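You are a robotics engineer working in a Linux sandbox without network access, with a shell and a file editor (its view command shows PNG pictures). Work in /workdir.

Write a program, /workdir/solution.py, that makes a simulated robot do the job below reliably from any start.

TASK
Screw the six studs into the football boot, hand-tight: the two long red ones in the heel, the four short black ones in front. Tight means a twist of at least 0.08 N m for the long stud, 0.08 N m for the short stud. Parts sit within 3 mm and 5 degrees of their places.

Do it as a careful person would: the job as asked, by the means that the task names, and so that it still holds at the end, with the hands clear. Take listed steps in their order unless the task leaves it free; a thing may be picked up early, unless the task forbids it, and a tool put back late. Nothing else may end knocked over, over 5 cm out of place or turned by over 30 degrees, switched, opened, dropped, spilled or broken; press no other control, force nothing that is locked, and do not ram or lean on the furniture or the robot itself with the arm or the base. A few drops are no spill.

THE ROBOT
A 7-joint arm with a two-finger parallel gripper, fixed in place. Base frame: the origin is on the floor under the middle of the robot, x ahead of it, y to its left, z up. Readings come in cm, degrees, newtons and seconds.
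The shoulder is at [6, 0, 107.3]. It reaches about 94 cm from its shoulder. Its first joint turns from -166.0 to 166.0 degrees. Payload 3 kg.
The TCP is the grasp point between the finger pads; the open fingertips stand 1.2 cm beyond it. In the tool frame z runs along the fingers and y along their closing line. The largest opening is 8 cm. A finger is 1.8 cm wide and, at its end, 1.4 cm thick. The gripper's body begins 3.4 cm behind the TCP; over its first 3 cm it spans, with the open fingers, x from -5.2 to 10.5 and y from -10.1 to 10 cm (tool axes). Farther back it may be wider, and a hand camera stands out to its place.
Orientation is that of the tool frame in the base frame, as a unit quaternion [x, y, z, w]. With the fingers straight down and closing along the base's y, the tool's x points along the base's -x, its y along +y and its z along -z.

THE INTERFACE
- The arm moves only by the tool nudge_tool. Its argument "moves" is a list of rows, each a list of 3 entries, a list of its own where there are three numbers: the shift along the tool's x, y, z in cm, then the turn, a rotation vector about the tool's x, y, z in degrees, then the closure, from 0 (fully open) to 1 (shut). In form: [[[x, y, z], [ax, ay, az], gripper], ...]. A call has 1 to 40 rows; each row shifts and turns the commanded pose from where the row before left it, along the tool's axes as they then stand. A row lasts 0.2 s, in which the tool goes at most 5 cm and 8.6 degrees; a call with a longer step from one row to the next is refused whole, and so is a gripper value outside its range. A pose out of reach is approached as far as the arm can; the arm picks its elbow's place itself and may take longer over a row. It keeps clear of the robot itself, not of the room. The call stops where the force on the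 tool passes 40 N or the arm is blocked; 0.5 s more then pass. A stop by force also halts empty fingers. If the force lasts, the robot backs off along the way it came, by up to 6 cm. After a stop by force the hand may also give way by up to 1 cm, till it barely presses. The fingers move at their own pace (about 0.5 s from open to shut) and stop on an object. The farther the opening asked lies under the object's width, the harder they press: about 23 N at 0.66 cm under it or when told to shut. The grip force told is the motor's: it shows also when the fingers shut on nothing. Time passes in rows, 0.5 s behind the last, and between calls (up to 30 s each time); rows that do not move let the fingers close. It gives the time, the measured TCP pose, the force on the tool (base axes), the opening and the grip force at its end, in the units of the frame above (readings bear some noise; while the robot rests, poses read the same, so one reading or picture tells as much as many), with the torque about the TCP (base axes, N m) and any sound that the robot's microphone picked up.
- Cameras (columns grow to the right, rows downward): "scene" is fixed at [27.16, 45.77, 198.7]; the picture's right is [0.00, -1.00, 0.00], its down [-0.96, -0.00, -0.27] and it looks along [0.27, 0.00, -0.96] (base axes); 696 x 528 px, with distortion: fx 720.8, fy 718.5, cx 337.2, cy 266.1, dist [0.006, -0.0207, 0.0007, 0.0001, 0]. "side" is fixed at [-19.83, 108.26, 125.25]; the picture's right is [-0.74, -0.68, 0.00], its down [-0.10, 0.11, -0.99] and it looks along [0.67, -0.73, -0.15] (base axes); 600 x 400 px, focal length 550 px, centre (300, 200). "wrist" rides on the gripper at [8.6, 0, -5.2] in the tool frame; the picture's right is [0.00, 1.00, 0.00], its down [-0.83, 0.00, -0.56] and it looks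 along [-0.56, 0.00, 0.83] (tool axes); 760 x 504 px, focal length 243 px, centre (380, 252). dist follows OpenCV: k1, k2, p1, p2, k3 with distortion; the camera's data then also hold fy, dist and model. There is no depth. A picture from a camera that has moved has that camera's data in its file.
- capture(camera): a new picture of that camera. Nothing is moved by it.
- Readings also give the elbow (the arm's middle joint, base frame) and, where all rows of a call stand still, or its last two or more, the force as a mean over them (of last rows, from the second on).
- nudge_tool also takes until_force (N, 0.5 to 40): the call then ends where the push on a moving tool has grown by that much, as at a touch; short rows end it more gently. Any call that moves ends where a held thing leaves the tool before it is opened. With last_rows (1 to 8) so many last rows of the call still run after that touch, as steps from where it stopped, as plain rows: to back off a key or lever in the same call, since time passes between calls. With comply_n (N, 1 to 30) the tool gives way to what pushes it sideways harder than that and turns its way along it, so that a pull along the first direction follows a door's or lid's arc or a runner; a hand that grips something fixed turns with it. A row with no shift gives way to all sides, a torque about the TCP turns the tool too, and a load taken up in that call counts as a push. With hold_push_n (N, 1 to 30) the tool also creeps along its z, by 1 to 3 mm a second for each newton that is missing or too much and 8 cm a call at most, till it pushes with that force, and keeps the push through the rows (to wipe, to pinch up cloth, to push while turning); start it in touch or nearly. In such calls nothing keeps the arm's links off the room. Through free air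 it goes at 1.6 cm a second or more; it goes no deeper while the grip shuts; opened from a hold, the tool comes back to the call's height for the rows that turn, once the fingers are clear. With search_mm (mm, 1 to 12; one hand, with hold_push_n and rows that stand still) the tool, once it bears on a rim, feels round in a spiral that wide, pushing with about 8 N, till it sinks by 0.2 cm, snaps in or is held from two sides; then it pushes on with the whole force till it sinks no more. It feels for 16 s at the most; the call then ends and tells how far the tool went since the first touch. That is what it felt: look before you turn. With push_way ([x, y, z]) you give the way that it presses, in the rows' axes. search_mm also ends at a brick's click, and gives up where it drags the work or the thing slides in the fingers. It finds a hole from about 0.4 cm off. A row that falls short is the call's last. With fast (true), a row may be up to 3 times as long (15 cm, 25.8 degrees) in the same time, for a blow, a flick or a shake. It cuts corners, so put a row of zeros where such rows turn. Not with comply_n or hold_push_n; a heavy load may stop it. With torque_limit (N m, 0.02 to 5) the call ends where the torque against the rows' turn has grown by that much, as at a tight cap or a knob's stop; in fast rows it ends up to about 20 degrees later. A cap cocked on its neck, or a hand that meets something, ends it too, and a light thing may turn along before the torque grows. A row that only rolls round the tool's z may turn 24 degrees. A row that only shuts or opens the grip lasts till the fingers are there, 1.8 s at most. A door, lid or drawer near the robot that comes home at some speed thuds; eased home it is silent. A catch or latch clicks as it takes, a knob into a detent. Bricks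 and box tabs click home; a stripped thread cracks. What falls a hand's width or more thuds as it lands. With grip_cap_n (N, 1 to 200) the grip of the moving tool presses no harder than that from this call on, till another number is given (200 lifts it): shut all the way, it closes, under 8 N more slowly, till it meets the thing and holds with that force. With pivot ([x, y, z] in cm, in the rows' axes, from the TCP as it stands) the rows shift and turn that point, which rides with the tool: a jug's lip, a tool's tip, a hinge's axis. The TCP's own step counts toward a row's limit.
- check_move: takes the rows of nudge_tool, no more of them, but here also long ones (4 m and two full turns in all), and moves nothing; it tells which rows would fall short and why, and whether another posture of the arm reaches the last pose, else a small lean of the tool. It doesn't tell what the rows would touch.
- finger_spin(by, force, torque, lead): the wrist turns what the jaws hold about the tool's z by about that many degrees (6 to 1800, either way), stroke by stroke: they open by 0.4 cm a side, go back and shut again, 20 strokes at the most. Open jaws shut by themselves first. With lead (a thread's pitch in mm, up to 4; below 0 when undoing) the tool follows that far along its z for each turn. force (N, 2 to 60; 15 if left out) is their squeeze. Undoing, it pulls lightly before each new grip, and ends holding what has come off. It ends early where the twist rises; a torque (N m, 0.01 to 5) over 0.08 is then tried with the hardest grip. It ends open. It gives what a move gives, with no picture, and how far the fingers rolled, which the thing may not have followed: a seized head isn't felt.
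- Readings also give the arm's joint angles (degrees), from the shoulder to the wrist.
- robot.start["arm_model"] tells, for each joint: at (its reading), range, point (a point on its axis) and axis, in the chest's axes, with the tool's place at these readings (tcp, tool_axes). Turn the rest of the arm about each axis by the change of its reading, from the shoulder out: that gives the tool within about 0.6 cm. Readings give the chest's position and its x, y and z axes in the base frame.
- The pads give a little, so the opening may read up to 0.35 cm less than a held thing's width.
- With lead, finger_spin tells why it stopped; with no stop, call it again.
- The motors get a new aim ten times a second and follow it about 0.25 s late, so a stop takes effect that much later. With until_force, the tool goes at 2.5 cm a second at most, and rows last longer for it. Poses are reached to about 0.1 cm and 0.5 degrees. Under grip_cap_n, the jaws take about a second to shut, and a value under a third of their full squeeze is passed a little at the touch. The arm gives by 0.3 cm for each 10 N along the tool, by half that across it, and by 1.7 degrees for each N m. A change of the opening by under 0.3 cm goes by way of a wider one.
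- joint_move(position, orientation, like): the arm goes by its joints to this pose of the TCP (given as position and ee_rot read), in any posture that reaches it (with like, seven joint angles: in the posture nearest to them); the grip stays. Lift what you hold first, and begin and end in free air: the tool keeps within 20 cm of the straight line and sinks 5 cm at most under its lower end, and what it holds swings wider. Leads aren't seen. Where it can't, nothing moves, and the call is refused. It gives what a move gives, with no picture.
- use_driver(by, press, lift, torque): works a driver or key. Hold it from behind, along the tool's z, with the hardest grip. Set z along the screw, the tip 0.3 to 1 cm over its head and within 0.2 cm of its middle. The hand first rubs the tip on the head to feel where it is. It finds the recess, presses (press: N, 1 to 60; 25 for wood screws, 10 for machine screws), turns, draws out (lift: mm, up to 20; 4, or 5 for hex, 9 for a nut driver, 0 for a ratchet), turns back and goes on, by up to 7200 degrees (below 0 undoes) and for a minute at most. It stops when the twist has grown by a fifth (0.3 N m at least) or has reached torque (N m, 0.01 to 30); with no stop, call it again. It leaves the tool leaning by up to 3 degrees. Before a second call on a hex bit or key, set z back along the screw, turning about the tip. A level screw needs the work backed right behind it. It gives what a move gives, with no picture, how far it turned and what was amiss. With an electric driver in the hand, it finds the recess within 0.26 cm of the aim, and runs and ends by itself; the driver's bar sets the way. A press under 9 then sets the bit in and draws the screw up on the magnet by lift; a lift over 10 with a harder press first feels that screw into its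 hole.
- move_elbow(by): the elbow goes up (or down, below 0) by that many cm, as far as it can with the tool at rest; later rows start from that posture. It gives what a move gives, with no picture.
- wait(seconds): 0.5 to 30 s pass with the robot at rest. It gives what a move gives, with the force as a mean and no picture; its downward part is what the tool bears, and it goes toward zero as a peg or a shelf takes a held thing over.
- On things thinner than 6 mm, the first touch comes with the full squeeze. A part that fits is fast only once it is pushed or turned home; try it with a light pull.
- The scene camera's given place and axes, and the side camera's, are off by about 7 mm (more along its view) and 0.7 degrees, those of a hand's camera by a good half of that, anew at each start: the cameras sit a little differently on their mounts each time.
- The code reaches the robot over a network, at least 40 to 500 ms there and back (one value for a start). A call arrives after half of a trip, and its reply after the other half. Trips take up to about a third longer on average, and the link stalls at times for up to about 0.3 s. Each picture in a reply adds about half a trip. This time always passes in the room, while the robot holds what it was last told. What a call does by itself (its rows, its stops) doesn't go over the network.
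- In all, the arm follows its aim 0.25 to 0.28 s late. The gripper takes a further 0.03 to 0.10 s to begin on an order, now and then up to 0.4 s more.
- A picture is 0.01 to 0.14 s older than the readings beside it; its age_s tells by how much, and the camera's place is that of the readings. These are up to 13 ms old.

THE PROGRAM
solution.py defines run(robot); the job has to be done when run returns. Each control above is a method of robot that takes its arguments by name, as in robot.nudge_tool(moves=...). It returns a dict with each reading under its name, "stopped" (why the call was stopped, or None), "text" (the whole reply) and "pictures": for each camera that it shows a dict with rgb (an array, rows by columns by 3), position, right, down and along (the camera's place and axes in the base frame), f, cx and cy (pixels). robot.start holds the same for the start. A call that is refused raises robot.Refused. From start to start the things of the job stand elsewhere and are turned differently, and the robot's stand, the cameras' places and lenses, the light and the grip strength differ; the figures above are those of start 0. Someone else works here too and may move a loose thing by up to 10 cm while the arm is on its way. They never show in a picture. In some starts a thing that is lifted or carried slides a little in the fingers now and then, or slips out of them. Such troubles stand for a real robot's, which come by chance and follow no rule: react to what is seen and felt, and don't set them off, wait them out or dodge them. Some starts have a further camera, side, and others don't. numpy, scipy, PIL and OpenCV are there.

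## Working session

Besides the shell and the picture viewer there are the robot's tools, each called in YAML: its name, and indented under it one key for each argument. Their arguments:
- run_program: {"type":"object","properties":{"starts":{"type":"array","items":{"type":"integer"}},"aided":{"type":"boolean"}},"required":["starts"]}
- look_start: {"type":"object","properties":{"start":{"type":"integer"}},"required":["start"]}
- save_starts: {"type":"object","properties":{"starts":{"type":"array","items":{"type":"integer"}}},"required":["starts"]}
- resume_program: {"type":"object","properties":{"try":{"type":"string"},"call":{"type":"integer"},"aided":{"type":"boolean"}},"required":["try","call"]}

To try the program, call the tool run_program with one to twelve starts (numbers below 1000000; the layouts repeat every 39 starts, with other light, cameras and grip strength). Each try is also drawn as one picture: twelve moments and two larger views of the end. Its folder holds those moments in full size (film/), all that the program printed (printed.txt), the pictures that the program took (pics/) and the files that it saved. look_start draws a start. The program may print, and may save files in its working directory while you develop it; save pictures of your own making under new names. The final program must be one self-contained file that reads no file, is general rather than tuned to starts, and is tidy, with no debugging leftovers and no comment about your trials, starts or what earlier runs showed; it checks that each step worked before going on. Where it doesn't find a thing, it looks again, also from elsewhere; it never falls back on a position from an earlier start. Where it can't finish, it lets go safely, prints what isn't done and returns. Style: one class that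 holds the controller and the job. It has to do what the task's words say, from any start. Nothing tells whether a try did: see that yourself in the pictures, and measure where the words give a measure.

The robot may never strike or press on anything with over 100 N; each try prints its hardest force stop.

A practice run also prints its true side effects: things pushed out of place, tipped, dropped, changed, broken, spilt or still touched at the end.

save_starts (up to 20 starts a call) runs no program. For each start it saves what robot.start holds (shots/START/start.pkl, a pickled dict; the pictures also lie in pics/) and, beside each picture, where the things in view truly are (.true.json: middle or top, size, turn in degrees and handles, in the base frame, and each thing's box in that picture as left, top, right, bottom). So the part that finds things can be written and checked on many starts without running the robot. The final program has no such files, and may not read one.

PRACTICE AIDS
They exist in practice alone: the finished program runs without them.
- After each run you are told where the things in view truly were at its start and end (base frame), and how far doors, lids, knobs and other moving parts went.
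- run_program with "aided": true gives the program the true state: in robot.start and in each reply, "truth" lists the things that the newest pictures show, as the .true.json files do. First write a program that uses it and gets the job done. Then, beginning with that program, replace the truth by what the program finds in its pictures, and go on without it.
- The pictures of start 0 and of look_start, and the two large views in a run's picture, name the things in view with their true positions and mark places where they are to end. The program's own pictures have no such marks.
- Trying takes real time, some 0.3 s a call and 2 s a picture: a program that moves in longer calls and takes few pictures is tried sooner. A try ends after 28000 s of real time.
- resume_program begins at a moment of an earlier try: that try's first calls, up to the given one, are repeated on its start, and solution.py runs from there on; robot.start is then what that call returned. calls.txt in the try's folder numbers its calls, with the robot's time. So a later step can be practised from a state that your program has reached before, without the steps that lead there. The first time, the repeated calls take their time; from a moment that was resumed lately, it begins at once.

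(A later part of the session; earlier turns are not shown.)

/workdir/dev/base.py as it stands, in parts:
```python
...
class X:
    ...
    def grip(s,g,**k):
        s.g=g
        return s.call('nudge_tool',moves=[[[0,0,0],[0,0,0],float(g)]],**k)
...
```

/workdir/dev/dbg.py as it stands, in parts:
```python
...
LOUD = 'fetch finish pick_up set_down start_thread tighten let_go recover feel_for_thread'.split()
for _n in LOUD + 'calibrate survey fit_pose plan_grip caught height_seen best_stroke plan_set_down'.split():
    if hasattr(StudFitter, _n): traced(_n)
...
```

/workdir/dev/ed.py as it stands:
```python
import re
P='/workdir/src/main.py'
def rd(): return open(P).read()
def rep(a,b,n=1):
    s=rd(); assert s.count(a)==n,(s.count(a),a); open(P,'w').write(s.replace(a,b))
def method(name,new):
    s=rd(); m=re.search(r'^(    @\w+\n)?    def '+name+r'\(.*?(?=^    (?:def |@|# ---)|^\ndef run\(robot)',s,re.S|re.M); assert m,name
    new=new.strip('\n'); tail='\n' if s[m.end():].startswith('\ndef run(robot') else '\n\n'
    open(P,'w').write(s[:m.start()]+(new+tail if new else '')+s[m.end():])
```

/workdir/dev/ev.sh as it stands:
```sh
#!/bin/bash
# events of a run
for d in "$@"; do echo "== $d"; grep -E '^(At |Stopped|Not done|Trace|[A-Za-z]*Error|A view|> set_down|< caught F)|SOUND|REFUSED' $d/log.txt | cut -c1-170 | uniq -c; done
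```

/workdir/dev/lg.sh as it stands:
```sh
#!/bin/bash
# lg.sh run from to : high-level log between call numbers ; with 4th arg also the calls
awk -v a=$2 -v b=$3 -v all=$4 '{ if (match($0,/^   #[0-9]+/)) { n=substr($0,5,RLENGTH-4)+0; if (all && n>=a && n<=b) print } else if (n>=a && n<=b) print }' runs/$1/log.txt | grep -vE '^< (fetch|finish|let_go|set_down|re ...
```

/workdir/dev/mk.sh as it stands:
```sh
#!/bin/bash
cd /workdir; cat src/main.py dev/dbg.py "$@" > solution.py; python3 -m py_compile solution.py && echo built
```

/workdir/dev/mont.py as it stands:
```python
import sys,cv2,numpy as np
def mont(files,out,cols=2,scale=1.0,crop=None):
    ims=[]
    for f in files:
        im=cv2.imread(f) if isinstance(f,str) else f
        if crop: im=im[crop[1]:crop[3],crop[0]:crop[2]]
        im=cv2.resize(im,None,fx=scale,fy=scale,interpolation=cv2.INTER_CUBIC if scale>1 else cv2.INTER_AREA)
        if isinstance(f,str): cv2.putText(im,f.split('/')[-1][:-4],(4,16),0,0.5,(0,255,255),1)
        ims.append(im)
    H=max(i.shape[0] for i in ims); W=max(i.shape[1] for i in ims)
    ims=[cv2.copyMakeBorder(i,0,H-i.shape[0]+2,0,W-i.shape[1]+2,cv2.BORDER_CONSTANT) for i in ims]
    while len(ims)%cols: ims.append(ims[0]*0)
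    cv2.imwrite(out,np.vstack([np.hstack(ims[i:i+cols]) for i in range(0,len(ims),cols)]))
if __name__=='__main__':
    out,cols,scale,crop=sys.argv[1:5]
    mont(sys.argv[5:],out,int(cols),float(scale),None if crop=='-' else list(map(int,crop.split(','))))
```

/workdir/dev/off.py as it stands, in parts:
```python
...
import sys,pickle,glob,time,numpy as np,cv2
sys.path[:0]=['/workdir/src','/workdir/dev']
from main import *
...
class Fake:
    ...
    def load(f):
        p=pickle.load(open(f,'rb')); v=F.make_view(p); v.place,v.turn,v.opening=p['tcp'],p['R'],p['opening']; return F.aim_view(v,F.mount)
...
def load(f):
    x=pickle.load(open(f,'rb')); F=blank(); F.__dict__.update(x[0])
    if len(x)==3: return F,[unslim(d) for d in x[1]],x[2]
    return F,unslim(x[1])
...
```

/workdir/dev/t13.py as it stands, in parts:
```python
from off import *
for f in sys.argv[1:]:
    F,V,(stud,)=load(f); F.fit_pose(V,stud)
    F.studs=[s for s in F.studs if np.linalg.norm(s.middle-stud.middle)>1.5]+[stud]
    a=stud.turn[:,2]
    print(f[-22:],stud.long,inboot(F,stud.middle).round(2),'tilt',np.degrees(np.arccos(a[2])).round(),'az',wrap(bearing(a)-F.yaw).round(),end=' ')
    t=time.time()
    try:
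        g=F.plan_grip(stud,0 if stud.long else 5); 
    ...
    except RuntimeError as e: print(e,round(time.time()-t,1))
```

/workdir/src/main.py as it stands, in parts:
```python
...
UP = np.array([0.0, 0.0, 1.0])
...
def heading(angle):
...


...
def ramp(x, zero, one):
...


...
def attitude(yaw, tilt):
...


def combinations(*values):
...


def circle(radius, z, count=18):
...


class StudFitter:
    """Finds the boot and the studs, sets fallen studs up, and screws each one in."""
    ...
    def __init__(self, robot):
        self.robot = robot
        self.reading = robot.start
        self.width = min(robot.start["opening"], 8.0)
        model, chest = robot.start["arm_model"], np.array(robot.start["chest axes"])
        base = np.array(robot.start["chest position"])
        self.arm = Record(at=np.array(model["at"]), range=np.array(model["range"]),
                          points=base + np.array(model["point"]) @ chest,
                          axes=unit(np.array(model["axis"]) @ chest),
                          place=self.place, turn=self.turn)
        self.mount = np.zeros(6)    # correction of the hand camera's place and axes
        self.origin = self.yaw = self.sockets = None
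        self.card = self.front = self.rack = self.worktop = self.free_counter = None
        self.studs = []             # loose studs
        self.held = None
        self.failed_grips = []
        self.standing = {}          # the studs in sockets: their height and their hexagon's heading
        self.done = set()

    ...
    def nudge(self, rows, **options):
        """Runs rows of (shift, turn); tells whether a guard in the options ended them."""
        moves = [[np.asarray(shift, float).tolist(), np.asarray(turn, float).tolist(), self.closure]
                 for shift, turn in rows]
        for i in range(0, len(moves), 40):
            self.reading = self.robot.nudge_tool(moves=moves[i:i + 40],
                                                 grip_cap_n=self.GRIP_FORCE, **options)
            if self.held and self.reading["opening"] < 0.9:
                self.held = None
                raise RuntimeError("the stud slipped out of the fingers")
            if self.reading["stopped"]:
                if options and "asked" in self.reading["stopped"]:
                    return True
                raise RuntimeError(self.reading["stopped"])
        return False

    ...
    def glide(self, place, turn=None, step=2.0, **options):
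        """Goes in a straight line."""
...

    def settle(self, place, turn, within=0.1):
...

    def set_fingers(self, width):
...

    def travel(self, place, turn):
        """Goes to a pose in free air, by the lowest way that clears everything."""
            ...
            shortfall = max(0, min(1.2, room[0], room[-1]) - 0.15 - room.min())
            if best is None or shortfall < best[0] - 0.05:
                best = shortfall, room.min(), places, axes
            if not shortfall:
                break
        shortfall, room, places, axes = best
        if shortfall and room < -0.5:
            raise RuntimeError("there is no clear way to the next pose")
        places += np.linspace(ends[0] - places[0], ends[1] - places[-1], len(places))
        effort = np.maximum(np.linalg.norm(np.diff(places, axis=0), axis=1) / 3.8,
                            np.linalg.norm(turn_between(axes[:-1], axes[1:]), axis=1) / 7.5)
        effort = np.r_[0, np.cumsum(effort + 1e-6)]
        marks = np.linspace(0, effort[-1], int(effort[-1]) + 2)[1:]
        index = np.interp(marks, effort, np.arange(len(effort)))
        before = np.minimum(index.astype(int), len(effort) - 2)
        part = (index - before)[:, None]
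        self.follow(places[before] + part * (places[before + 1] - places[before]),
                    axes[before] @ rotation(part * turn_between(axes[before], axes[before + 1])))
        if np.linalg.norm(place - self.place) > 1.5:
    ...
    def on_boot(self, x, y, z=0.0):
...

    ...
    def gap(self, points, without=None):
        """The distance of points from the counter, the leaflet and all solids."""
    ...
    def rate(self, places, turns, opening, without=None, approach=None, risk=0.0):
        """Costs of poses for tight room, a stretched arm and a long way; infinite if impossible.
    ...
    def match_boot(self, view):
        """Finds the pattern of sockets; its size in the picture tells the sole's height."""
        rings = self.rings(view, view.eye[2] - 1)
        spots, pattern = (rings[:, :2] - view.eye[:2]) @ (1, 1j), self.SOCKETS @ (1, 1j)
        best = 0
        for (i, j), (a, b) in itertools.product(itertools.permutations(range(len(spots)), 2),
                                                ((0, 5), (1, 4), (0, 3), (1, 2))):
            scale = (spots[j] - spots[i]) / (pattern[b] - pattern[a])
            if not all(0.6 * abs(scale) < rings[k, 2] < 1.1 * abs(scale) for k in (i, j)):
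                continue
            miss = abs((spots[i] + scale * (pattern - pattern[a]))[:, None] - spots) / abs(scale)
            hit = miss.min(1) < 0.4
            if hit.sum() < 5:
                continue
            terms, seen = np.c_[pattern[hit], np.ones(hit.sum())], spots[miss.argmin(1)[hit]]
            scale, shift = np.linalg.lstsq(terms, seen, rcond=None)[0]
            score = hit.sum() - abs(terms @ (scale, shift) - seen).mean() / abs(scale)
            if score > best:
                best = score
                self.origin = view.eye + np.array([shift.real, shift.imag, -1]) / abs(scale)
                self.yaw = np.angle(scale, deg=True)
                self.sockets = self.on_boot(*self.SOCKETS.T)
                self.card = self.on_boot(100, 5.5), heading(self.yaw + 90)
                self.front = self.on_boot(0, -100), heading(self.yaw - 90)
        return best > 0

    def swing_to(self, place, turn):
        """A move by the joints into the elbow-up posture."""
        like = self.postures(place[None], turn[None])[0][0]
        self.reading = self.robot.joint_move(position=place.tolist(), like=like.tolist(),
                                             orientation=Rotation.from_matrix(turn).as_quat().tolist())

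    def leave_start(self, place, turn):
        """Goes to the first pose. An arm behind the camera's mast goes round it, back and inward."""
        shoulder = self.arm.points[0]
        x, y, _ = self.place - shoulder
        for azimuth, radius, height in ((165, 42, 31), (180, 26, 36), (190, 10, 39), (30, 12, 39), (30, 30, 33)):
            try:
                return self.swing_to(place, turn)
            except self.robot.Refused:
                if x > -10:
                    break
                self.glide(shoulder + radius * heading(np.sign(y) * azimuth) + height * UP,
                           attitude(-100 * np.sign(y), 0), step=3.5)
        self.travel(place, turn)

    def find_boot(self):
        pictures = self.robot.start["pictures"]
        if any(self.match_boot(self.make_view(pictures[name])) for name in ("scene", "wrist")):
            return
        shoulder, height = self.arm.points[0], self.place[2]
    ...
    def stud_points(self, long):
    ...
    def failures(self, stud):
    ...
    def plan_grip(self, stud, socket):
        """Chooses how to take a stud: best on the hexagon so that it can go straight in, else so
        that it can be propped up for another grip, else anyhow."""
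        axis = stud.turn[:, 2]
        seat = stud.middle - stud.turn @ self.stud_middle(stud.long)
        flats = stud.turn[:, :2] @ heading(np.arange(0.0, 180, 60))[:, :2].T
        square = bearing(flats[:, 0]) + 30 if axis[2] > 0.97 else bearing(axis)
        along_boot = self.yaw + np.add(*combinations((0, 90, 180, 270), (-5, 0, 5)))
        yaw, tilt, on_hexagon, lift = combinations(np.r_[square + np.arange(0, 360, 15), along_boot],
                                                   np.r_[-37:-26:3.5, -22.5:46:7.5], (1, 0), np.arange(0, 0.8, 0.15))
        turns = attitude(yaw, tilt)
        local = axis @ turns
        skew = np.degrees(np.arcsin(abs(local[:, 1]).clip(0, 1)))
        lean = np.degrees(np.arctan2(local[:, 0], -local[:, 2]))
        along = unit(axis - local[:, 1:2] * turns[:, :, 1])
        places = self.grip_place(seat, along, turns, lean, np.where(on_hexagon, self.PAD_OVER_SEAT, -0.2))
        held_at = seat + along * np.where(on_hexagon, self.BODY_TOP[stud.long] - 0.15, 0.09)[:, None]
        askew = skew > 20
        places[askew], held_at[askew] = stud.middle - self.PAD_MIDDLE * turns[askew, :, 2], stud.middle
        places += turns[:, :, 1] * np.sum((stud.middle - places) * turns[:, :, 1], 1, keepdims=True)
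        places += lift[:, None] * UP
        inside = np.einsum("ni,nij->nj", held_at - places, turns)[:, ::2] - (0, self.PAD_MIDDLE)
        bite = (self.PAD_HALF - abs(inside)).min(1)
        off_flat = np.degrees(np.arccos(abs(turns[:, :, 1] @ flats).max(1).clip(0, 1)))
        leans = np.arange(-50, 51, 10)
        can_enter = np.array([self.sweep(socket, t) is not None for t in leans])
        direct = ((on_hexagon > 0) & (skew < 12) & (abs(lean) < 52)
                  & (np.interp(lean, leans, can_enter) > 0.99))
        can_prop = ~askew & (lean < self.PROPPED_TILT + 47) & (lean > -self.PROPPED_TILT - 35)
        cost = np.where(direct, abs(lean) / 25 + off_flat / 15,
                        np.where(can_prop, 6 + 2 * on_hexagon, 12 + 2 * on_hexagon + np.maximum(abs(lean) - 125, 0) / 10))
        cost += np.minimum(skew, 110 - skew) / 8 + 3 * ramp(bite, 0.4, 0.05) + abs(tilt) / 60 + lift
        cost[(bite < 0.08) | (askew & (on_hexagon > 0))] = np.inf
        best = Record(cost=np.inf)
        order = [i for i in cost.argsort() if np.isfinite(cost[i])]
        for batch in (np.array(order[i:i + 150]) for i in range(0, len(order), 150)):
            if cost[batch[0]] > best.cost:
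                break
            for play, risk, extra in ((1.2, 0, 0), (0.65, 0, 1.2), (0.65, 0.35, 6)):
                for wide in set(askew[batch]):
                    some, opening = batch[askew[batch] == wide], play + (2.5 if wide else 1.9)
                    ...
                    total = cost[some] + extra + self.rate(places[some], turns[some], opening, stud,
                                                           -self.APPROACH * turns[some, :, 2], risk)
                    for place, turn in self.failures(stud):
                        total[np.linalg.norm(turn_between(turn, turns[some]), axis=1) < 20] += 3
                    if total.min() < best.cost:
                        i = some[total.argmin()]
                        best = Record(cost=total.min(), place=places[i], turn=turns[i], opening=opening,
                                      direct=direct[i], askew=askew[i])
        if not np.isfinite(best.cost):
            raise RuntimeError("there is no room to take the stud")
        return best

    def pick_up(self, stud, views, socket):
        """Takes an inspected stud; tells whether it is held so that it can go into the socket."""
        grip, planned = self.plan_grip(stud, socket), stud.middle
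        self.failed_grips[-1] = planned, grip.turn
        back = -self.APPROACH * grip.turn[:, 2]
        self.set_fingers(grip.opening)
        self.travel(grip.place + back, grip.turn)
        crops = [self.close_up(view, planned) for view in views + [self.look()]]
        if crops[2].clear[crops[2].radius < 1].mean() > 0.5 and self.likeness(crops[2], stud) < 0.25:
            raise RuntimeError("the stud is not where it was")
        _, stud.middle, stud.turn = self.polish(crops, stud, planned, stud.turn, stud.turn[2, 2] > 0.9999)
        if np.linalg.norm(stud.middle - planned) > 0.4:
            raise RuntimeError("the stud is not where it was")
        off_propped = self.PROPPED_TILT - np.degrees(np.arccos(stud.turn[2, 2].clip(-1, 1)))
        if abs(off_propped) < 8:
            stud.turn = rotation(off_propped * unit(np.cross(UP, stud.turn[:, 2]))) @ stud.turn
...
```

```bash
cd /workdir && cat > tmp/e.py <<'EOF'
import sys; sys.path.insert(0,'/workdir/dev')
from ed import *
rep('''            if self.reading["stopped"]:
                if options and "asked" in self.reading["stopped"]:
                    return True
                raise RuntimeError(self.reading["stopped"])
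''','''            stopped = self.reading["stopped"]
            if stopped:
                if options and "asked" in stopped or "until_force" in options and "force" in stopped:
                    return True
                raise RuntimeError(stopped)
''')
rep('''        yaw, tilt, on_hexagon, lift = combinations(np.r_[square + np.arange(0, 360, 15), along_boot],
                                                   np.r_[-37:-26:3.5, -22.5:46:7.5], (1, 0), np.arange(0, 0.8, 0.15))
''','''        yaw, tilt, on_hexagon, lift, aside = combinations(
            np.r_[square + np.arange(0, 360, 15), along_boot], np.r_[-37:-26:3.5, -22.5:46:7.5],
            (1, 0), np.arange(0, 0.8, 0.15), (0, -0.4, 0.4))
''')
rep("        places += lift[:, None] * UP\n","        places += lift[:, None] * UP + aside[:, None] * heading(yaw)\n")
rep("+ abs(tilt) / 60 + lift\n","+ abs(tilt) / 60 + lift + 4 * abs(aside)\n")
rep("direct = ((on_hexagon > 0) & (skew < 12) & (abs(lean) < 52)","direct = ((on_hexagon > 0) & (skew < 12) & (abs(lean) < 52) & (aside * lean * ramp(abs(lean + 0), 0, 1) == 0)")
rep(" & (aside * lean * ramp(abs(lean + 0), 0, 1) == 0)"," & (aside == 0)")
EOF
python3 tmp/e.py && cd dev && python3 t13.py $(ls ../runs/017_start36/x*_fit_pose.pkl | tail -2) && cat > t18.py <<'EOF'
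from off import *
from multiprocessing import Pool
def job(a):
    s,seed=a; rng=np.random.default_rng(seed)
    f=sorted(glob.glob(f'/workdir/runs/017_start{s}/x*_fit_pose.pkl'))[-1]
    F,V,_=load(f); F.studs=[]; F.failed_grips=[]; F.held=None; F.standing={k:None for k in range(5)}
    while True:
        x,y=rng.uniform(-9,29),rng.uniform(-9,10) if rng.random()<.6 else rng.uniform(-8.5,-6)
        p=F.on_boot(x,y,0.95-F.SOLE_HEIGHT)
        if F.gap(p)>0.9 : break
    st=Record(long=False,points=F.stud_points(False),middle=p,turn=Rotation.from_euler('ZY',(rng.uniform(0,360),rng.choice([100,100,34])),degrees=True).as_matrix())
    F.studs=[st]; out=[]
    for shift in (0,2.0):
        F.rack=(F.rack[0]-shift*heading(F.yaw+90),*F.rack[1:])
        try: out.append(round(F.plan_grip(st,5).cost,1)); break
        except RuntimeError: out.append(None)
    return s,x,y,out
if __name__=='__main__':
    R=Pool(2).map(job,[(s,i*100+s) for s in (36,13,30,3,17,33) for i in range(30)])
    pickle.dump(R,open('/workdir/tmp/mc.pkl','wb'))
    im=np.full((420,800,3),255,np.uint8); P=lambda x,y:(int((x+12)*18),int((12-y)*18))
    cv2.rectangle(im,P(-4.45,-5.45),P(23.35,5.25),(0,0,0),1)
    for s,x,y,o in R: cv2.circle(im,P(x,y),4,(0,160,0) if o[0] else (0,180,255) if o[1] else (0,0,255),-1)
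    cv2.imwrite('/workdir/tmp/a.png',im)
    for s in (36,13,30,3,17,33): print(s,[sum(1 for r in R if r[0]==s and c(r[3])) for c in (lambda o:o[0],lambda o:not o[0] and o[1],lambda o:not o[-1])])
EOF
time OMP_NUM_THREADS=1 python3 t18.py
```

```text
t36/x0517_fit_pose.pkl False [22.45 -6.97  0.92] tilt 98.0 az -93.0 31.4 yaw -90.0 tilt -30.0 False False 2.55 [-0.1 -0.1  1. ] [ 0.09 -0.31] [ 50.  16.   0. 131. -48.   3.  52.] 2.7
t36/x0542_fit_pose.pkl False [22.47 -6.96  0.96] tilt 97.0 az -94.0 there is no room to take the stud 2.9
36 [22, 0, 8]
13 [21, 0, 9]
30 [25, 0, 5]
3 [26, 0, 4]
17 [25, 0, 5]
33 [23, 0, 7]
real	3m17.043s
user	6m19.463s
sys	0m0.912s
```

View /workdir/tmp/a.png

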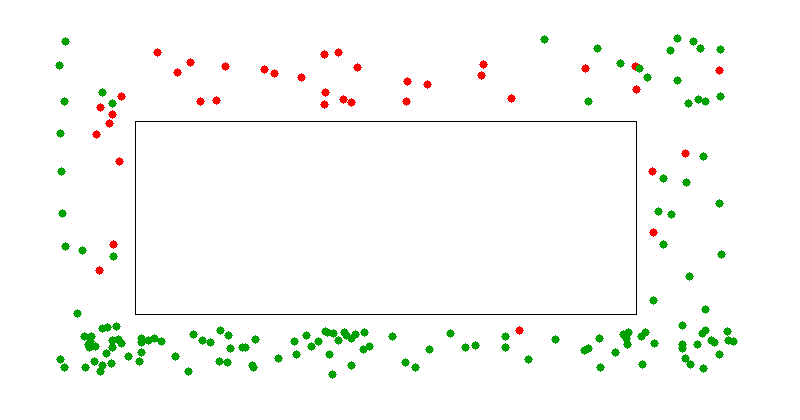

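```bash
cd /workdir && cat > tmp/e.py <<'EOF'
import sys; sys.path.insert(0,'/workdir/dev')
from ed import *
rep('''        if not np.isfinite(best.cost):
            raise RuntimeError("there is no room to take the stud")
        return best
''','''        return best

    def widen_trench(self, stud):
        """If the stud lies between the boot and the rack, draws the rack a little away from it."""
        top, yaw, length, width, _ = self.rack
        along, across = heading(yaw), heading(yaw + 90)
        x, y = (stud.middle - top) @ along, (stud.middle - top) @ across
        offset, tilt, dip = combinations((-11, -8, -5.5, -3.5, 3.5, 5.5, 8, 11), (-30, -33.5, -37), (0.5, 0.8))
        turns = attitude(yaw - 90, tilt)
        tips = (top + (x + offset)[:, None] * along - dip[:, None] * UP
                + (width + 0.25 - dip * np.tan(np.radians(tilt)))[:, None] * across)
        places, back = tips - turns @ (0.9, 0, 1.2), -self.APPROACH * turns[:, :, 2]
        cost = self.rate(places, turns, 0, approach=back, risk=0.35) + abs(offset) / 5 - 3 * dip
        cost[abs(x + offset) > length] = np.inf
        if self.rack_shifts > 1 or abs(x) > length + 2 or not 0 < y - width < 2.2 or np.isinf(cost.min()):
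            return False
        best = cost.argmin()
        self.set_fingers(0)
        self.travel(places[best] + back[best], turns[best])
        self.settle(places[best] + back[best], turns[best], within=0.15)
        self.glide(places[best], turns[best], step=0.3, until_force=3)
        self.rack_shifts += 1
        self.glide(self.place - 2.0 * across, step=0.2, until_force=12)
        self.glide(self.place + 0.5 * across + 0.5 * UP)
        return True
''')
rep('''        grip, planned = self.plan_grip(stud, socket), stud.middle
''','''        grip, planned = self.plan_grip(stud, socket), stud.middle
        if (grip.cost > 30 or len(self.failures(stud)) > 2) and self.widen_trench(stud):
            raise RuntimeError("the rack had to be shifted to make room")
        if np.isinf(grip.cost):
            raise RuntimeError("there is no room to take the stud")
''')
rep('''        self.failed_grips = []
''','''        self.failed_grips = []
        self.rack_shifts = 0
''')
EOF
python3 tmp/e.py && cat > dev/res.py <<'EOF'

# resume: state from a pickle of an earlier try
_init = StudFitter.__init__
def _resume_init(self, robot):
    keep = robot.start
    robot.start = pickle.load(open('/workdir/shots/0/start.pkl', 'rb')); _init(self, robot); robot.start = keep
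    self.__dict__.update(pickle.load(open(STATE, 'rb'))[0]); self.reading = keep
    self.failed_grips = []
StudFitter.__init__ = _resume_init
StudFitter.find_boot = lambda self: None
StudFitter.measure_boot = lambda self: []
EOF
echo "STATE='/workdir/runs/017_start36/x0542_fit_pose.pkl'" > tmp/st.py; dev/mk.sh dev/res.py tmp/st.py; tail -5 runs/017_start36/calls.txt
```

```text
built
541 1089.6 s nudge_tool
542 1089.8 s capture
543 1094.8 s nudge_tool
544 1096.9 s nudge_tool
545 1100.9 s nudge_tool
```

resume_program:
  try: "017_start36"
  call: 545

```text
start 36: the program ran to its end; ended at 1055 s after 2 calls; force stops 0; side effects: none; picture: runs/018_start36/film.png
truly, at the start (base frame, cm): long stud middle [18.8, 67.8, 91.2], turned 48.0 degrees; long stud middle [40.0, 45.7, 92.3], turned -46.0 degrees; short stud middle [11.7, 77.5, 91.0], turned -39.0 degrees; short stud middle [29.5, 56.5, 92.0], turned -46.0 degrees; short stud middle [33.0, 52.9, 92.0], turned -46.0 degrees; short stud middle [36.5, 49.3, 92.0], turned -46.0 degrees; stud block middle [31.3, 54.7, 90.8], turned -46.0 degrees
truly, at the end (base frame, cm): long stud middle [27.4, 68.9, 101.5], turned -40.0 degrees; long stud middle [30.6, 72.1, 101.5], turned 69.0 degrees; short stud middle [11.7, 77.5, 91.0], turned -39.0 degrees; short stud middle [29.7, 56.5, 92.0], turned -45.0 degrees; short stud middle [33.2, 52.9, 92.0], turned -46.0 degrees; short stud middle [36.6, 49.3, 92.0], turned -45.0 degrees
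truly, parts that move: soap dispenser pump slides from 0 (shut) to 13 (open) mm: -0 at the start, -0 to -0 on the way, -0 at the end; right shoe cupboard door turns from 0 (shut) to 108 (open) degrees: 0 at the start, 0 to 0 on the way, 0 at the end
done [0, 1, 2, 3, 4] calls 2 clock 1054.7
```

```bash
cd /workdir && d=$(ls -dt runs/* | head -1); echo $d; W=190 dev/lg.sh $(basename $d) 0 50 1
```

```text
runs/018_start36
   #1 t1055 move_ r0 {by: 40.0} p[30.68,21.66,122.88] y55 l15.3 F[0.0,-0.5,0.1] M0.0 o2.87 q3 156 q7 -11  
   #2 nudge_tool REFUSED row 1 steps farther than a row can; nothing moved
Stopped: row 1 steps farther than a row can; nothing moved
Not done: far toe.
```

```bash
cd /workdir && cat > tmp/e.py <<'EOF'
import sys; sys.path.insert(0,'/workdir/dev')
from ed import *
rep('''        places += np.linspace(ends[0] - places[0], ends[1] - places[-1], len(places))
''','''        places += np.linspace(ends[0] - places[0], ends[1] - places[-1], len(places))
        axes[0], axes[-1] = self.turn, turn
''')
EOF
python3 tmp/e.py && cat > dev/drop.py <<'EOF'

# drops studs on the way to the socket
_follow = StudFitter.follow
_rng = np.random.default_rng(int(time.time() * 1000) % 2**31)
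_todo = set(_rng.choice(6, 2, replace=False).tolist()) | {5}
def follow(self, places, turns, **options):
    f = sys._getframe(1)
    if self.held and f.f_code.co_name == 'travel' and f.f_back.f_code.co_name == 'start_thread' and f.f_back.f_locals['socket'] in _todo:
        _todo.discard(f.f_back.f_locals['socket'])
        y = np.array([(p - self.origin) @ heading(self.yaw + 90) for p in places])
        k = int(np.argmax(y > _rng.uniform(-9.5, -3))) + 1 if _rng.random() < 0.7 else int(_rng.integers(1, len(places) + 1))
        _follow(self, places[:k], turns[:k])
        d = self.place + self.turn @ self.held.middle - self.origin
        print('DROP at', np.round([d @ heading(self.yaw), d @ heading(self.yaw + 90), d[2] + self.SOLE_HEIGHT], 1))
        self.set_fingers(2.6); self.set_fingers(0)
        raise RuntimeError('dropped on purpose')
    return _follow(self, places, turns, **options)
StudFitter.follow = follow
EOF
sed -i "s/'calibrate survey fit_pose plan_grip/'widen_trench calibrate survey fit_pose plan_grip/" dev/dbg.py; sed -i "s/^(At |Stopped/^(DROP|At |Stopped/; s/'^(At |/'^(DROP|< widen|At |/; s/|< caught F//" dev/ev.sh; dev/mk.sh dev/drop.py; cat dev/ev.sh
```

```text
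built
#!/bin/bash
# events of a run
for d in "$@"; do echo "== $d"; grep -E '^(DROP|< widen|At |Stopped|Not done|Trace|[A-Za-z]*Error|A view|> set_down)|SOUND|REFUSED' $d/log.txt | cut -c1-170 | uniq -c; done
```

run_program:
  starts: [36,4,5,7,8,9,11,14]

```text
start 36: the program ran to its end; ended at 1350 s after 677 calls; force stops 0; side effects: cs stud1 on the floor; picture: runs/019_start36/film.png
truly, at the start (base frame, cm): long stud middle [18.8, 67.8, 91.2], turned 48.0 degrees; long stud middle [40.0, 45.7, 92.3], turned -46.0 degrees; short stud middle [11.7, 77.5, 91.0], turned -39.0 degrees; short stud middle [29.5, 56.5, 92.0], turned -46.0 degrees; short stud middle [33.0, 52.9, 92.0], turned -46.0 degrees; short stud middle [36.5, 49.3, 92.0], turned -46.0 degrees; stud block middle [31.3, 54.7, 90.8], turned -46.0 degrees
truly, at the end (base frame, cm): long stud middle [27.4, 68.9, 101.5], turned 80.0 degrees; long stud middle [37.2, 7.6, 1.2], turned 78.0 degrees; short stud middle [39.7, 55.6, 101.2], turned 81.0 degrees; short stud middle [29.8, 82.2, 91.0], turned 112.0 degrees; short stud middle [35.7, 59.7, 101.2], turned 130.0 degrees; short stud middle [39.8, 63.8, 101.2], turned 89.0 degrees; stud block middle [30.6, 53.9, 90.8], turned -42.0 degrees; leaflet middle [32.5, 93.9, 103.3], turned -34.0 degrees; soap dispenser pump middle [67.0, 76.7, 105.8], slid to -0.0 (shut 0.0, open 1.3)
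truly, parts that move: soap dispenser pump slides from 0 (shut) to 13 (open) mm: -0 at the start, -0 to -0 on the way, -0 at the end; right shoe cupboard door turns from 0 (shut) to 108 (open) degrees: 0 at the start, 0 to 0 on the way, 0 at the end
done [0, 2, 3, 4] calls 677 clock 1350.0

start 4: the program ran to its end; ended at 1024 s after 541 calls; force stops 0; side effects: none; picture: runs/019_start4/film.png
truly, at the start (base frame, cm): long stud middle [53.5, 28.4, 92.3], turned -92.0 degrees; long stud middle [54.4, 3.4, 91.2], turned -94.0 degrees; short stud middle [61.2, 37.8, 91.0], turned -42.0 degrees; short stud middle [53.3, 23.4, 92.0], turned -92.0 degrees; short stud middle [53.2, 18.4, 92.0], turned -92.0 degrees; short stud middle [53.0, 13.4, 92.0], turned -92.0 degrees; stud block middle [53.2, 20.9, 90.8], turned -92.0 degrees
truly, at the end (base frame, cm): long stud middle [67.6, 29.3, 101.5], turned 160.0 degrees; long stud middle [63.1, 29.4, 101.5], turned 40.0 degrees; short stud middle [67.8, 11.2, 101.2], turned 29.0 degrees; short stud middle [62.5, 17.0, 101.2], turned -91.0 degrees; short stud middle [62.4, 11.2, 101.2], turned 160.0 degrees; short stud middle [68.3, 17.0, 101.2], turned 90.0 degrees; stud block middle [53.2, 20.9, 90.8], turned -92.0 degrees; leaflet middle [82.3, 38.5, 103.3], turned -76.0 degrees; soap dispenser pump middle [96.6, 6.9, 105.8], slid to -0.0 (shut 0.0, open 1.3)
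truly, parts that move: soap dispenser pump slides from 0 (shut) to 13 (open) mm: -0 at the start, -0 to -0 on the way, -0 at the end; right shoe cupboard door turns from 0 (shut) to 108 (open) degrees: 0 at the start, 0 to 0 on the way, 0 at the end; left shoe cupboard door turns from 0 (shut) to 108 (open) degrees: 0 at the start, 0 to 0 on the way, 0 at the end
done [0, 1, 2, 3, 4, 5] calls 541 clock 1024.0

start 5: the program ran to its end; ended at 873 s after 461 calls; force stops 0; side effects: cs stud4 on the floor; picture: runs/019_start5/film.png
truly, at the start (base frame, cm): long stud middle [20.0, 57.5, 92.3], turned -40.0 degrees; long stud middle [35.3, 44.6, 92.3], turned -40.0 degrees; short stud middle [10.1, 69.9, 91.0], turned 51.0 degrees; short stud middle [23.8, 54.3, 92.0], turned -40.0 degrees; short stud middle [27.7, 51.1, 92.0], turned -40.0 degrees; short stud middle [31.5, 47.9, 92.0], turned -40.0 degrees; stud block middle [25.8, 52.7, 90.8], turned -40.0 degrees
truly, at the end (base frame, cm): long stud middle [23.9, 65.4, 101.5], turned -164.0 degrees; long stud middle [33.5, 50.1, 91.3], turned 134.0 degrees; short stud middle [32.2, 56.2, 101.2], turned -160.0 degrees; short stud middle [36.3, 60.3, 101.2], turned -168.0 degrees; short stud middle [-28.5, 101.6, 0.9], turned 176.0 degrees; short stud middle [36.2, 52.1, 101.2], turned 158.0 degrees; stud block middle [25.7, 52.7, 90.8], turned -40.0 degrees; leaflet middle [30.6, 87.4, 103.3], turned -33.0 degrees; soap dispenser pump middle [63.5, 73.2, 105.8], slid to -0.0 (shut 0.0, open 1.3); soap dispenser middle [64.4, 72.9, 96.8], turned -15.0 degrees
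truly, parts that move: soap dispenser pump slides from 0 (shut) to 13 (open) mm: -0 at the start, -0 to -0 on the way, -0 at the end; right shoe cupboard door turns from 0 (shut) to 108 (open) degrees: 0 at the start, 0 to 0 on the way, 0 at the end
 > 1)
    ~~~~~~~~~~~~^^^^^^^^^^^^^^^^^^^^^^^
  File "solution.py", line 1328, in g
    try: o = f(self, *a, **k)
             ~^^^^^^^^^^^^^^^
  File "solution.py", line 1249, in recover
    self.survey(views)
    ~~~~~~~~~~~^^^^^^^
  File "solution.py", line 1328, in g
    try: o = f(self, *a, **k)
             ~^^^^^^^^^^^^^^^
  File "solution.py", line 563, in survey
    wood = ground[..., 3] > 0.6 * ground[..., 5] + 0.1
           ~~~~~~^^^^^^^^
TypeError: 'int' object is not subscriptable
done [0, 2, 3, 4] calls 461 clock 872.6

start 7: the program ran to its end; ended at 1184 s after 620 calls; force stops 0; side effects: none; picture: runs/019_start7/film.png
truly, at the start (base frame, cm): long stud middle [32.2, 60.7, 92.3], turned -50.0 degrees; long stud middle [45.1, 45.4, 92.3], turned -50.0 degrees; short stud middle [25.6, 76.9, 91.0], turned 163.0 degrees; short stud middle [35.4, 56.9, 92.0], turned -50.0 degrees; short stud middle [38.7, 53.1, 92.0], turned -50.0 degrees; short stud middle [41.9, 49.3, 92.0], turned -50.0 degrees; stud block middle [37.1, 55.0, 90.8], turned -50.0 degrees
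truly, at the end (base frame, cm): long stud middle [37.7, 72.1, 101.5], turned -23.0 degrees; long stud middle [34.5, 68.9, 101.5], turned 101.0 degrees; short stud middle [46.8, 55.6, 101.2], turned 60.0 degrees; short stud middle [42.8, 59.7, 101.2], turned -110.0 degrees; short stud middle [46.9, 63.8, 101.2], turned -51.0 degrees; short stud middle [50.6, 59.4, 101.2], turned -176.0 degrees; stud block middle [37.1, 55.0, 90.8], turned -50.0 degrees; leaflet middle [43.6, 96.6, 103.3], turned -42.0 degrees; soap dispenser pump middle [74.1, 76.7, 105.8], slid to -0.0 (shut 0.0, open 1.3)
truly, parts that move: soap dispenser pump slides from 0 (shut) to 13 (open) mm: -0 at the start, -0 to -0 on the way, -0 at the end; right shoe cupboard door turns from 0 (shut) to 108 (open) degrees: 0 at the start, 0 to 0 on the way, 0 at the end
done [0, 1, 2, 3, 4, 5] calls 620 clock 1183.5

start 8: the program ran to its end; ended at 1356 s after 769 calls; force stops 0; side effects: cs stud3 on the floor; picture: runs/019_start8/film.png
truly, at the start (base frame, cm): long stud middle [56.1, 26.9, 92.3], turned -89.0 degrees; long stud middle [56.8, -2.4, 91.2], turned 95.0 degrees; short stud middle [56.1, 31.9, 92.0], turned -89.0 degrees; short stud middle [56.2, 21.9, 92.0], turned -89.0 degrees; short stud middle [56.2, 16.9, 92.0], turned -89.0 degrees; short stud middle [56.3, 11.9, 92.0], turned -89.0 degrees; stud block middle [56.2, 19.4, 90.8], turned -89.0 degrees
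truly, at the end (base frame, cm): long stud middle [63.1, 24.3, 101.5], turned 149.0 degrees; long stud middle [67.6, 24.3, 101.5], turned 91.0 degrees; short stud middle [62.4, 6.2, 101.2], turned -39.0 degrees; short stud middle [56.5, 47.1, 0.9], turned -51.0 degrees; short stud middle [62.5, 11.9, 101.2], turned -83.0 degrees; short stud middle [68.3, 11.9, 101.2], turned -95.0 degrees; stud block middle [54.8, 19.4, 90.8], turned -90.0 degrees; leaflet middle [85.3, 33.4, 103.3], turned -80.0 degrees; soap dispenser pump middle [96.6, 1.8, 105.8], slid to -0.0 (shut 0.0, open 1.3)
truly, parts that move: soap dispenser pump slides from 0 (shut) to 13 (open) mm: -0 at the start, -0 to -0 on the way, -0 at the end; left shoe cupboard door turns from 0 (shut) to 108 (open) degrees: 0 at the start, 0 to 0 on the way, 0 at the end; right shoe cupboard door turns from 0 (shut) to 108 (open) degrees: 0 at the start, 0 to 0 on the way, 0 at the end
done [0, 1, 2, 3, 4] calls 769 clock 1355.8

start 9: the program ran to its end; ended at 871 s after 485 calls; force stops 0; side effects: none; picture: runs/019_start9/film.png
truly, at the start (base frame, cm): long stud middle [12.3, 43.8, 92.3], turned 2.0 degrees; long stud middle [37.6, 44.2, 91.2], turned -20.0 degrees; short stud middle [0.9, 49.1, 91.0], turned -73.0 degrees; short stud middle [17.3, 43.9, 92.0], turned 2.0 degrees; short stud middle [22.3, 44.0, 92.0], turned 2.0 degrees; short stud middle [27.3, 44.2, 92.0], turned 2.0 degrees; stud block middle [19.8, 44.0, 90.8], turned 2.0 degrees
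truly, at the end (base frame, cm): long stud middle [10.7, 57.6, 101.5], turned -141.0 degrees; long stud middle [10.6, 53.1, 101.5], turned -150.0 degrees; short stud middle [23.0, 58.3, 101.2], turned 139.0 degrees; short stud middle [23.0, 52.5, 101.2], turned -161.0 degrees; short stud middle [28.8, 57.8, 101.2], turned -158.0 degrees; short stud middle [28.8, 52.4, 101.2], turned 140.0 degrees; stud block middle [19.8, 44.0, 90.8], turned 2.0 degrees; leaflet middle [-5.5, 72.7, 103.3], turned 18.0 degrees; soap dispenser pump middle [33.1, 86.6, 105.8], slid to -0.0 (shut 0.0, open 1.3)
truly, parts that move: soap dispenser pump slides from 0 (shut) to 13 (open) mm: -0 at the start, -0 to -0 on the way, -0 at the end; right shoe cupboard door turns from 0 (shut) to 108 (open) degrees: 0 at the start, 0 to 0 on the way, 0 at the end
done [0, 1, 2, 3, 4, 5] calls 485 clock 871.2

start 11: the program ran to its end; ended at 1116 s after 615 calls; force stops 0; side effects: none; picture: runs/019_start11/film.png
truly, at the start (base frame, cm): long stud middle [6.8, 65.0, 92.3], turned -53.0 degrees; long stud middle [24.5, 43.2, 91.2], turned 131.0 degrees; short stud middle [3.8, 69.0, 92.0], turned -53.0 degrees; short stud middle [9.8, 61.0, 92.0], turned -53.0 degrees; short stud middle [12.9, 57.0, 92.0], turned -53.0 degrees; short stud middle [15.9, 53.1, 92.0], turned -53.0 degrees; stud block middle [11.3, 59.0, 90.8], turned -53.0 degrees
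truly, at the end (base frame, cm): long stud middle [16.4, 72.1, 101.5], turned 146.0 degrees; long stud middle [13.2, 68.9, 101.5], turned -32.0 degrees; short stud middle [25.6, 55.6, 101.2], turned -161.0 degrees; short stud middle [29.4, 59.4, 101.2], turned -135.0 degrees; short stud middle [21.6, 59.7, 101.2], turned 134.0 degrees; short stud middle [25.7, 63.8, 101.2], turned 124.0 degrees; stud block middle [11.2, 59.1, 90.8], turned -53.0 degrees; leaflet middle [23.1, 95.6, 103.3], turned -34.0 degrees; soap dispenser pump middle [52.8, 76.7, 105.8], slid to -0.0 (shut 0.0, open 1.3)
truly, parts that move: soap dispenser pump slides from 0 (shut) to 13 (open) mm: -0 at the start, -0 to -0 on the way, -0 at the end; right shoe cupboard door turns from 0 (shut) to 108 (open) degrees: 0 at the start, 0 to 0 on the way, 0 at the end
done [0, 1, 2, 3, 4, 5] calls 615 clock 1115.9

start 14: the program ran to its end; ended at 1016 s after 500 calls; force stops 0; side effects: none; picture: runs/019_start14/film.png
truly, at the start (base frame, cm): long stud middle [62.9, 8.7, 92.3], turned -47.0 degrees; long stud middle [76.5, -5.9, 92.3], turned -47.0 degrees; short stud middle [62.3, 28.8, 91.0], turned 22.0 degrees; short stud middle [66.3, 5.0, 92.0], turned -47.0 degrees; short stud middle [69.7, 1.4, 92.0], turned -47.0 degrees; short stud middle [73.1, -2.3, 92.0], turned -47.0 degrees
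truly, at the end (base frame, cm): long stud middle [69.5, 19.1, 101.5], turned 150.0 degrees; long stud middle [66.3, 15.9, 101.5], turned 91.0 degrees; short stud middle [82.4, 6.4, 101.2], turned -52.0 degrees; short stud middle [78.7, 10.8, 101.2], turned 80.0 degrees; short stud middle [74.6, 6.7, 101.2], turned -50.0 degrees; short stud middle [78.6, 2.6, 101.2], turned 21.0 degrees; stud block middle [68.0, 3.2, 90.8], turned -47.0 degrees; leaflet middle [76.5, 35.4, 103.3], turned -47.0 degrees; soap dispenser pump middle [105.9, 23.7, 105.8], slid to -0.0 (shut 0.0, open 1.3)
truly, parts that move: soap dispenser pump slides from 0 (shut) to 13 (open) mm: -0 at the start, -0 to -0 on the way, -0 at the end; right shoe cupboard door turns from 0 (shut) to 108 (open) degrees: 0 at the start, 0 to 0 on the way, 0 at the end; left shoe cupboard door turns from 0 (shut) to 108 (open) degrees: 0 at the start, 0 to 0 on the way, 0 at the end
done [0, 1, 2, 3, 4, 5] calls 500 clock 1016.3
```

```bash
cd /workdir && dev/ev.sh runs/019*
```

```text
== runs/019_start11
      1 DROP at [ 7.  -3.2 15.2]
      1 At the near heel socket: dropped on purpose
      1 DROP at [12.7 -4.9 13.7]
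      1 At the near toe socket: dropped on purpose
      1 > set_down [] #413
      1 > set_down [] #431
      1 DROP at [27.8 -7.  13.9]
      1 At the far toe socket: dropped on purpose
      1 > set_down [] #475
      1 > set_down [] #498
      1 > set_down [] #517
      1 > set_down [] #536
== runs/019_start14
      1 DROP at [12.8 -3.8 13.2]
      1 At the near middle socket: dropped on purpose
      1 DROP at [-11.8   4.5   7.3]
      1 At the far toe socket: dropped on purpose
      1 > set_down [] #412
      1 > set_down [] #429
== runs/019_start36
      1 > set_down [] #33
      1 > set_down [] #50
      1 DROP at [23.1 -7.7 14.5]
      1 At the far heel socket: dropped on purpose
      1 > set_down [] #155
      1 > set_down [] #172
      1 At the far heel socket: the fingers did not get the stud
      2 At the far heel socket: no stud of that kind is in sight
      1 DROP at [10.6 -8.6 13.6]
      1 At the near middle socket: dropped on purpose
      1 At the far toe socket: the stud is not where it was
      1 < widen_trench True  cpu0.1
      1 At the far toe socket: the rack had to be shifted to make room
      1 < widen_trench False  cpu0.0
      1 > set_down [] #498
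      1 > set_down [] #516
      1 DROP at [-4.8 -7.4 16.5]
      1 At the far toe socket: dropped on purpose
      1 < widen_trench False  cpu0.1
      1 At the far toe socket: there is no room to take the stud
      4 At the far heel socket: no stud of that kind is in sight
      2 At the far toe socket: no stud of that kind is in sight
      1 < widen_trench False  cpu0.0
      1 At the far toe socket: there is no room to take the stud
      1 < widen_trench False  cpu0.0
      1 At the far toe socket: there is no room to take the stud
      1 Not done: far heel, far toe.
== runs/019_start4
      1 DROP at [11.4 -4.  13.9]
      1 At the near middle socket: dropped on purpose
      1 > set_down [] #191
      1 At the far toe socket: the stud is not where it was
      1 DROP at [-18.3  -2.    6.9]
      1 At the far toe socket: dropped on purpose
      1 At the far toe socket: the stud is not where it was
== runs/019_start5
      1 DROP at [17.5 -5.5 14.6]
      1 At the near heel socket: dropped on purpose
      1 < widen_trench False  cpu0.0
      1 At the near heel socket: there is no room to take the stud
      1 < widen_trench False  cpu0.0
      1 At the far heel socket: there is no room to take the stud
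      1 < widen_trench False  cpu0.0
      1 At the far heel socket: there is no room to take the stud
      1 < widen_trench False  cpu0.1
      1 At the far heel socket: there is no room to take the stud
      1 < widen_trench False  cpu0.0
      1 At the far heel socket: there is no room to take the stud
      1 DROP at [15.6 -5.5 17.1]
      1 At the far toe socket: dropped on purpose
      1 At the far toe socket: no stud of that kind is in sight
      7 A view is left out: the arm fell short of its aim
      1 Traceback (most recent call last):
      1 TypeError: 'int' object is not subscriptable
== runs/019_start7
      1 At the near heel socket: the stud slipped out of the fingers
      1 > set_down [] #57
      1 DROP at [11.9 -3.3 13.8]
      1 At the near middle socket: dropped on purpose
      1 DROP at [13.9  1.4 14.8]
      1 At the far middle socket: dropped on purpose
      1 At the far toe socket: no stud of that kind is in sight
      1 DROP at [15.4  0.4 14.3]
      1 At the far toe socket: dropped on purpose
== runs/019_start8
      1 At the near heel socket: the stud is not where it was
      1 > set_down [] #51
      1 At the near heel socket: the stud slipped out of the fingers
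      1 > set_down [] #82
      1 At the near heel socket: the stud slipped out of the fingers
      1 > set_down [] #131
      1 At the near heel socket: the stud slipped out of the fingers
      1 At the far middle socket: the stud slipped out of the fingers
      1 DROP at [14.  -3.1 16.8]
      1 At the near toe socket: dropped on purpose
      1 < widen_trench True  cpu0.1
      1 At the near toe socket: the rack had to be shifted to make room
      1 > set_down [] #466
      1 At the near toe socket: there is no clear way to the next pose
      1 > set_down [] #468
      1 > set_down [] #504
      1 > set_down [] #521
      8 At the far toe socket: no stud of that kind is in sight
      1 Not done: far toe.
== runs/019_start9
      1 DROP at [ 9.  -3.7 13.9]
      1 At the near heel socket: dropped on purpose
      1 DROP at [-9.9 -5.6  7.5]
      1 At the far middle socket: dropped on purpose
      1 DROP at [15.7 -2.3 14.5]
      1 At the far toe socket: dropped on purpose
      1 At the far toe socket: no stud of that kind is in sight
```

```bash
cd /workdir && W=175 dev/lg.sh 019_start36 165 192 1; echo; grep -n "fell short" runs/019_start5/log.txt | head -2; grep -B12 -A8 -m1 "A view is left" runs/019_start5/log.txt | cut -c1-150 | sed "s/, /,/g"
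```

```text
   #166 t336 r1  p[45.26,45.79,97.74] y150 l-0.1 F[0.1,-0.4,0.0] M-0.01 o3.27 q3 -12 q7 77  
   #167 t342 r28  p[46.29,44.79,94.75] y-37 l-23.0 F[-1.0,-0.3,-0.4] M0.01 o3.15 q3 3 q7 -116  
   #169 t344 r1  p[46.41,44.74,94.91] y-37 l-22.4 F[0.1,-0.4,0.2] M0.01 o3.15 q3 3 q7 -115  
   #170 t346 r9 {until: 5.0} p[45.41,45.54,91.66] y-37 l-22.2 F[0.8,0.6,0.0] M-0.02 o3.15 q3 4 q7 -116  
   #171 t348 r1  p[45.39,45.55,91.64] y-37 l-22.2 F[-0.4,-0.6,-0.8] M0.01 o1.85 q3 4 q7 -116  
   #172 t350 r6 {until: 15.0} p[45.36,45.55,94.17] y-37 l-22.2 F[-0.4,0.1,0.1] M0.01 o1.85 q3 4 q7 -115  
< pick_up False [0.08,0.0,0.77] axis [0.97,0.0,-0.23]
> set_down [] #172
< plan_set_down [[41.93,38.98,91.81],[[0.7,-0.34,0.63],[-0.25,-0.94,-0.23],[0.67,0.0,-0.7] 
   #173 t353 r11  p[41.92,38.99,93.86] y-20 l42.2 F[0.0,0.5,0.4] M0.01 o1.83 q3 -3 q7 -56  
   #174 t354 r4 {until: 3.0} p[41.98,39.0,92.76] y-20 l41.8 F[-0.2,-0.2,-0.3] M0.01 o1.83 q3 -3 q7 -55  
   #175 t358 r19 {until: 2.5} p[42.04,38.96,91.69] y-20 l41.9 F[-1.1,-0.6,0.5] M0.02 o1.83 q3 -7 q7 -54 @ 16: F
   #176 t360 r1  p[42.04,38.95,91.69] y-20 l41.9 F[0.5,-0.6,-0.5] M-0.03 o3.06 q3 -7 q7 -54  
   #177 t361 r5  p[39.76,39.82,94.25] y-20 l41.9 F[-0.2,-0.4,0.1] M-0.03 o3.06 q3 -5 q7 -56  
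   #178 t362 r1  p[39.76,39.82,94.25] y-20 l41.9 F[0.3,-0.6,-1.1] M0.01 o6.02 q3 -5 q7 -56  
   #179 t364 r7  p[42.62,38.68,97.78] y-45 l-0.2 F[0.1,-0.3,0.5] M0.01 o6.02 q3 -6 q7 -89  
   #181 t369 r15  p[42.56,38.79,97.57] y60 l0.1 F[0.1,0.8,-0.3] M-0.02 o6.02 q3 1 q7 -193  
< fit_pose <L [41.78,39.1,91.04] tilt36 az-22 hex-9>
> pick_up [<L [41.78,39.1,91.04] tilt36 az-22 hex-9>,[<view>,<view>],1] #182
< plan_grip {cost: 2.46,place: [42.22,38.93,91.83],turn: y-22 l-22,opening: 3.1,direct: True,askew: False} 
   #183 t373 r1  p[42.56,38.76,97.57] y60 l0.1 F[0.0,-0.5,0.1] M0.01 o3.22 q3 1 q7 -193  
   #184 t376 r12  p[43.44,38.49,95.02] y-22 l-22.7 F[0.1,0.0,0.7] M0.05 o3.14 q3 -6 q7 -133  
   #186 t379 r9 {until: 5.0} p[42.3,38.84,91.92] y-21 l-22.3 F[0.8,0.0,0.8] M0.01 o3.14 q3 -5 q7 -134  
   #187 t381 r1  p[42.31,38.83,91.86] y-22 l-22.6 F[-0.3,0.9,-0.2] M0.0 o0.0 q3 -5 q7 -134  
! pick_up the fingers did not get the stud
At the far heel socket: the fingers did not get the stud
> recover [] #187
> let_go [] #187
   #188 t383 r4  p[43.17,38.5,94.16] y-22 l-22.6 F[-0.5,0.0,0.3] M-0.02 o0.0 q3 -6 q7 -134  
   #189 t384 r1  p[43.18,38.5,94.16] y-22 l-22.6 F[-1.1,0.2,-0.3] M0.0 o2.88 q3 -6 q7 -134  
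   #190 t388 r14  p[42.66,44.7,108.97] y-115 l11.7 F[1.0,0.1,0.3] M-0.01 o2.88 q3 -14 q7 -14  
   #192 t390 r6  p[27.51,56.41,109.18] y-134 l15.2 F[0.3,0.0,-0.9] M0.0 o2.88 q3 -7 q7 19  

548:A view is left out: the arm fell short of its aim
550:A view is left out: the arm fell short of its aim
   #451 t858 nudge r6  p[32.1,60.78,112.97] y-134 l20.2 F[0.5,0.9,0.0] M0.04 o2.89 q3 11 q7 22  
< survey None [<L [33.69,50.49,90.93] s1.17>] rack [[25.75,52.69,91.63],-39.5] card 10.72 cpu4.1
< recover None  cpu4.5
> fetch [5] #452
! fetch no stud of that kind is in sight
At the far toe socket: no stud of that kind is in sight
> recover [] #452
> let_go [] #452
   #453 t865 nudge r4  p[32.77,61.41,115.17] y-134 l20.1 F[0.0,0.3,0.1] M0.02 o2.89 q3 14 q7 24  
   #454 t866 nudge r1  p[32.75,61.37,115.2] y-134 l20.1 F[-0.7,-0.6,0.1] M-0.01 o2.89 q3 14 q7 24  
< let_go None  cpu0.0
   #455 t867 nudge r8  p[32.75,61.38,115.2] y-134 l20.1 F[-0.1,0.2,0.0] M-0.01 o2.89 q3 14 q7 24  
A view is left out: the arm fell short of its aim
   #456 t868 nudge r5  p[32.75,61.38,115.19] y-134 l20.1 F[-0.9,-0.7,-0.8] M0.0 o2.89 q3 14 q7 24  
A view is left out: the arm fell short of its aim
   #457 t869 nudge r8  p[32.64,61.22,115.12] y-134 l20.5 F[0.3,0.5,0.6] M0.04 o2.89 q3 12 q7 24  
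A view is left out: the arm fell short of its aim
   #458 t870 nudge r3  p[32.63,61.12,115.13] y-134 l20.7 F[0.3,-0.2,1.0] M0.03 o2.89 q3 12 q7 24  
A view is left out: the arm fell short of its aim
   #459 t871 nudge r13  p[32.54,61.1,115.05] y-134 l21.2 F[-2.0,0.5,0.6] M0.02 o2.89 q3 12 q7 24  
A view is left out: the arm fell short of its aim
```

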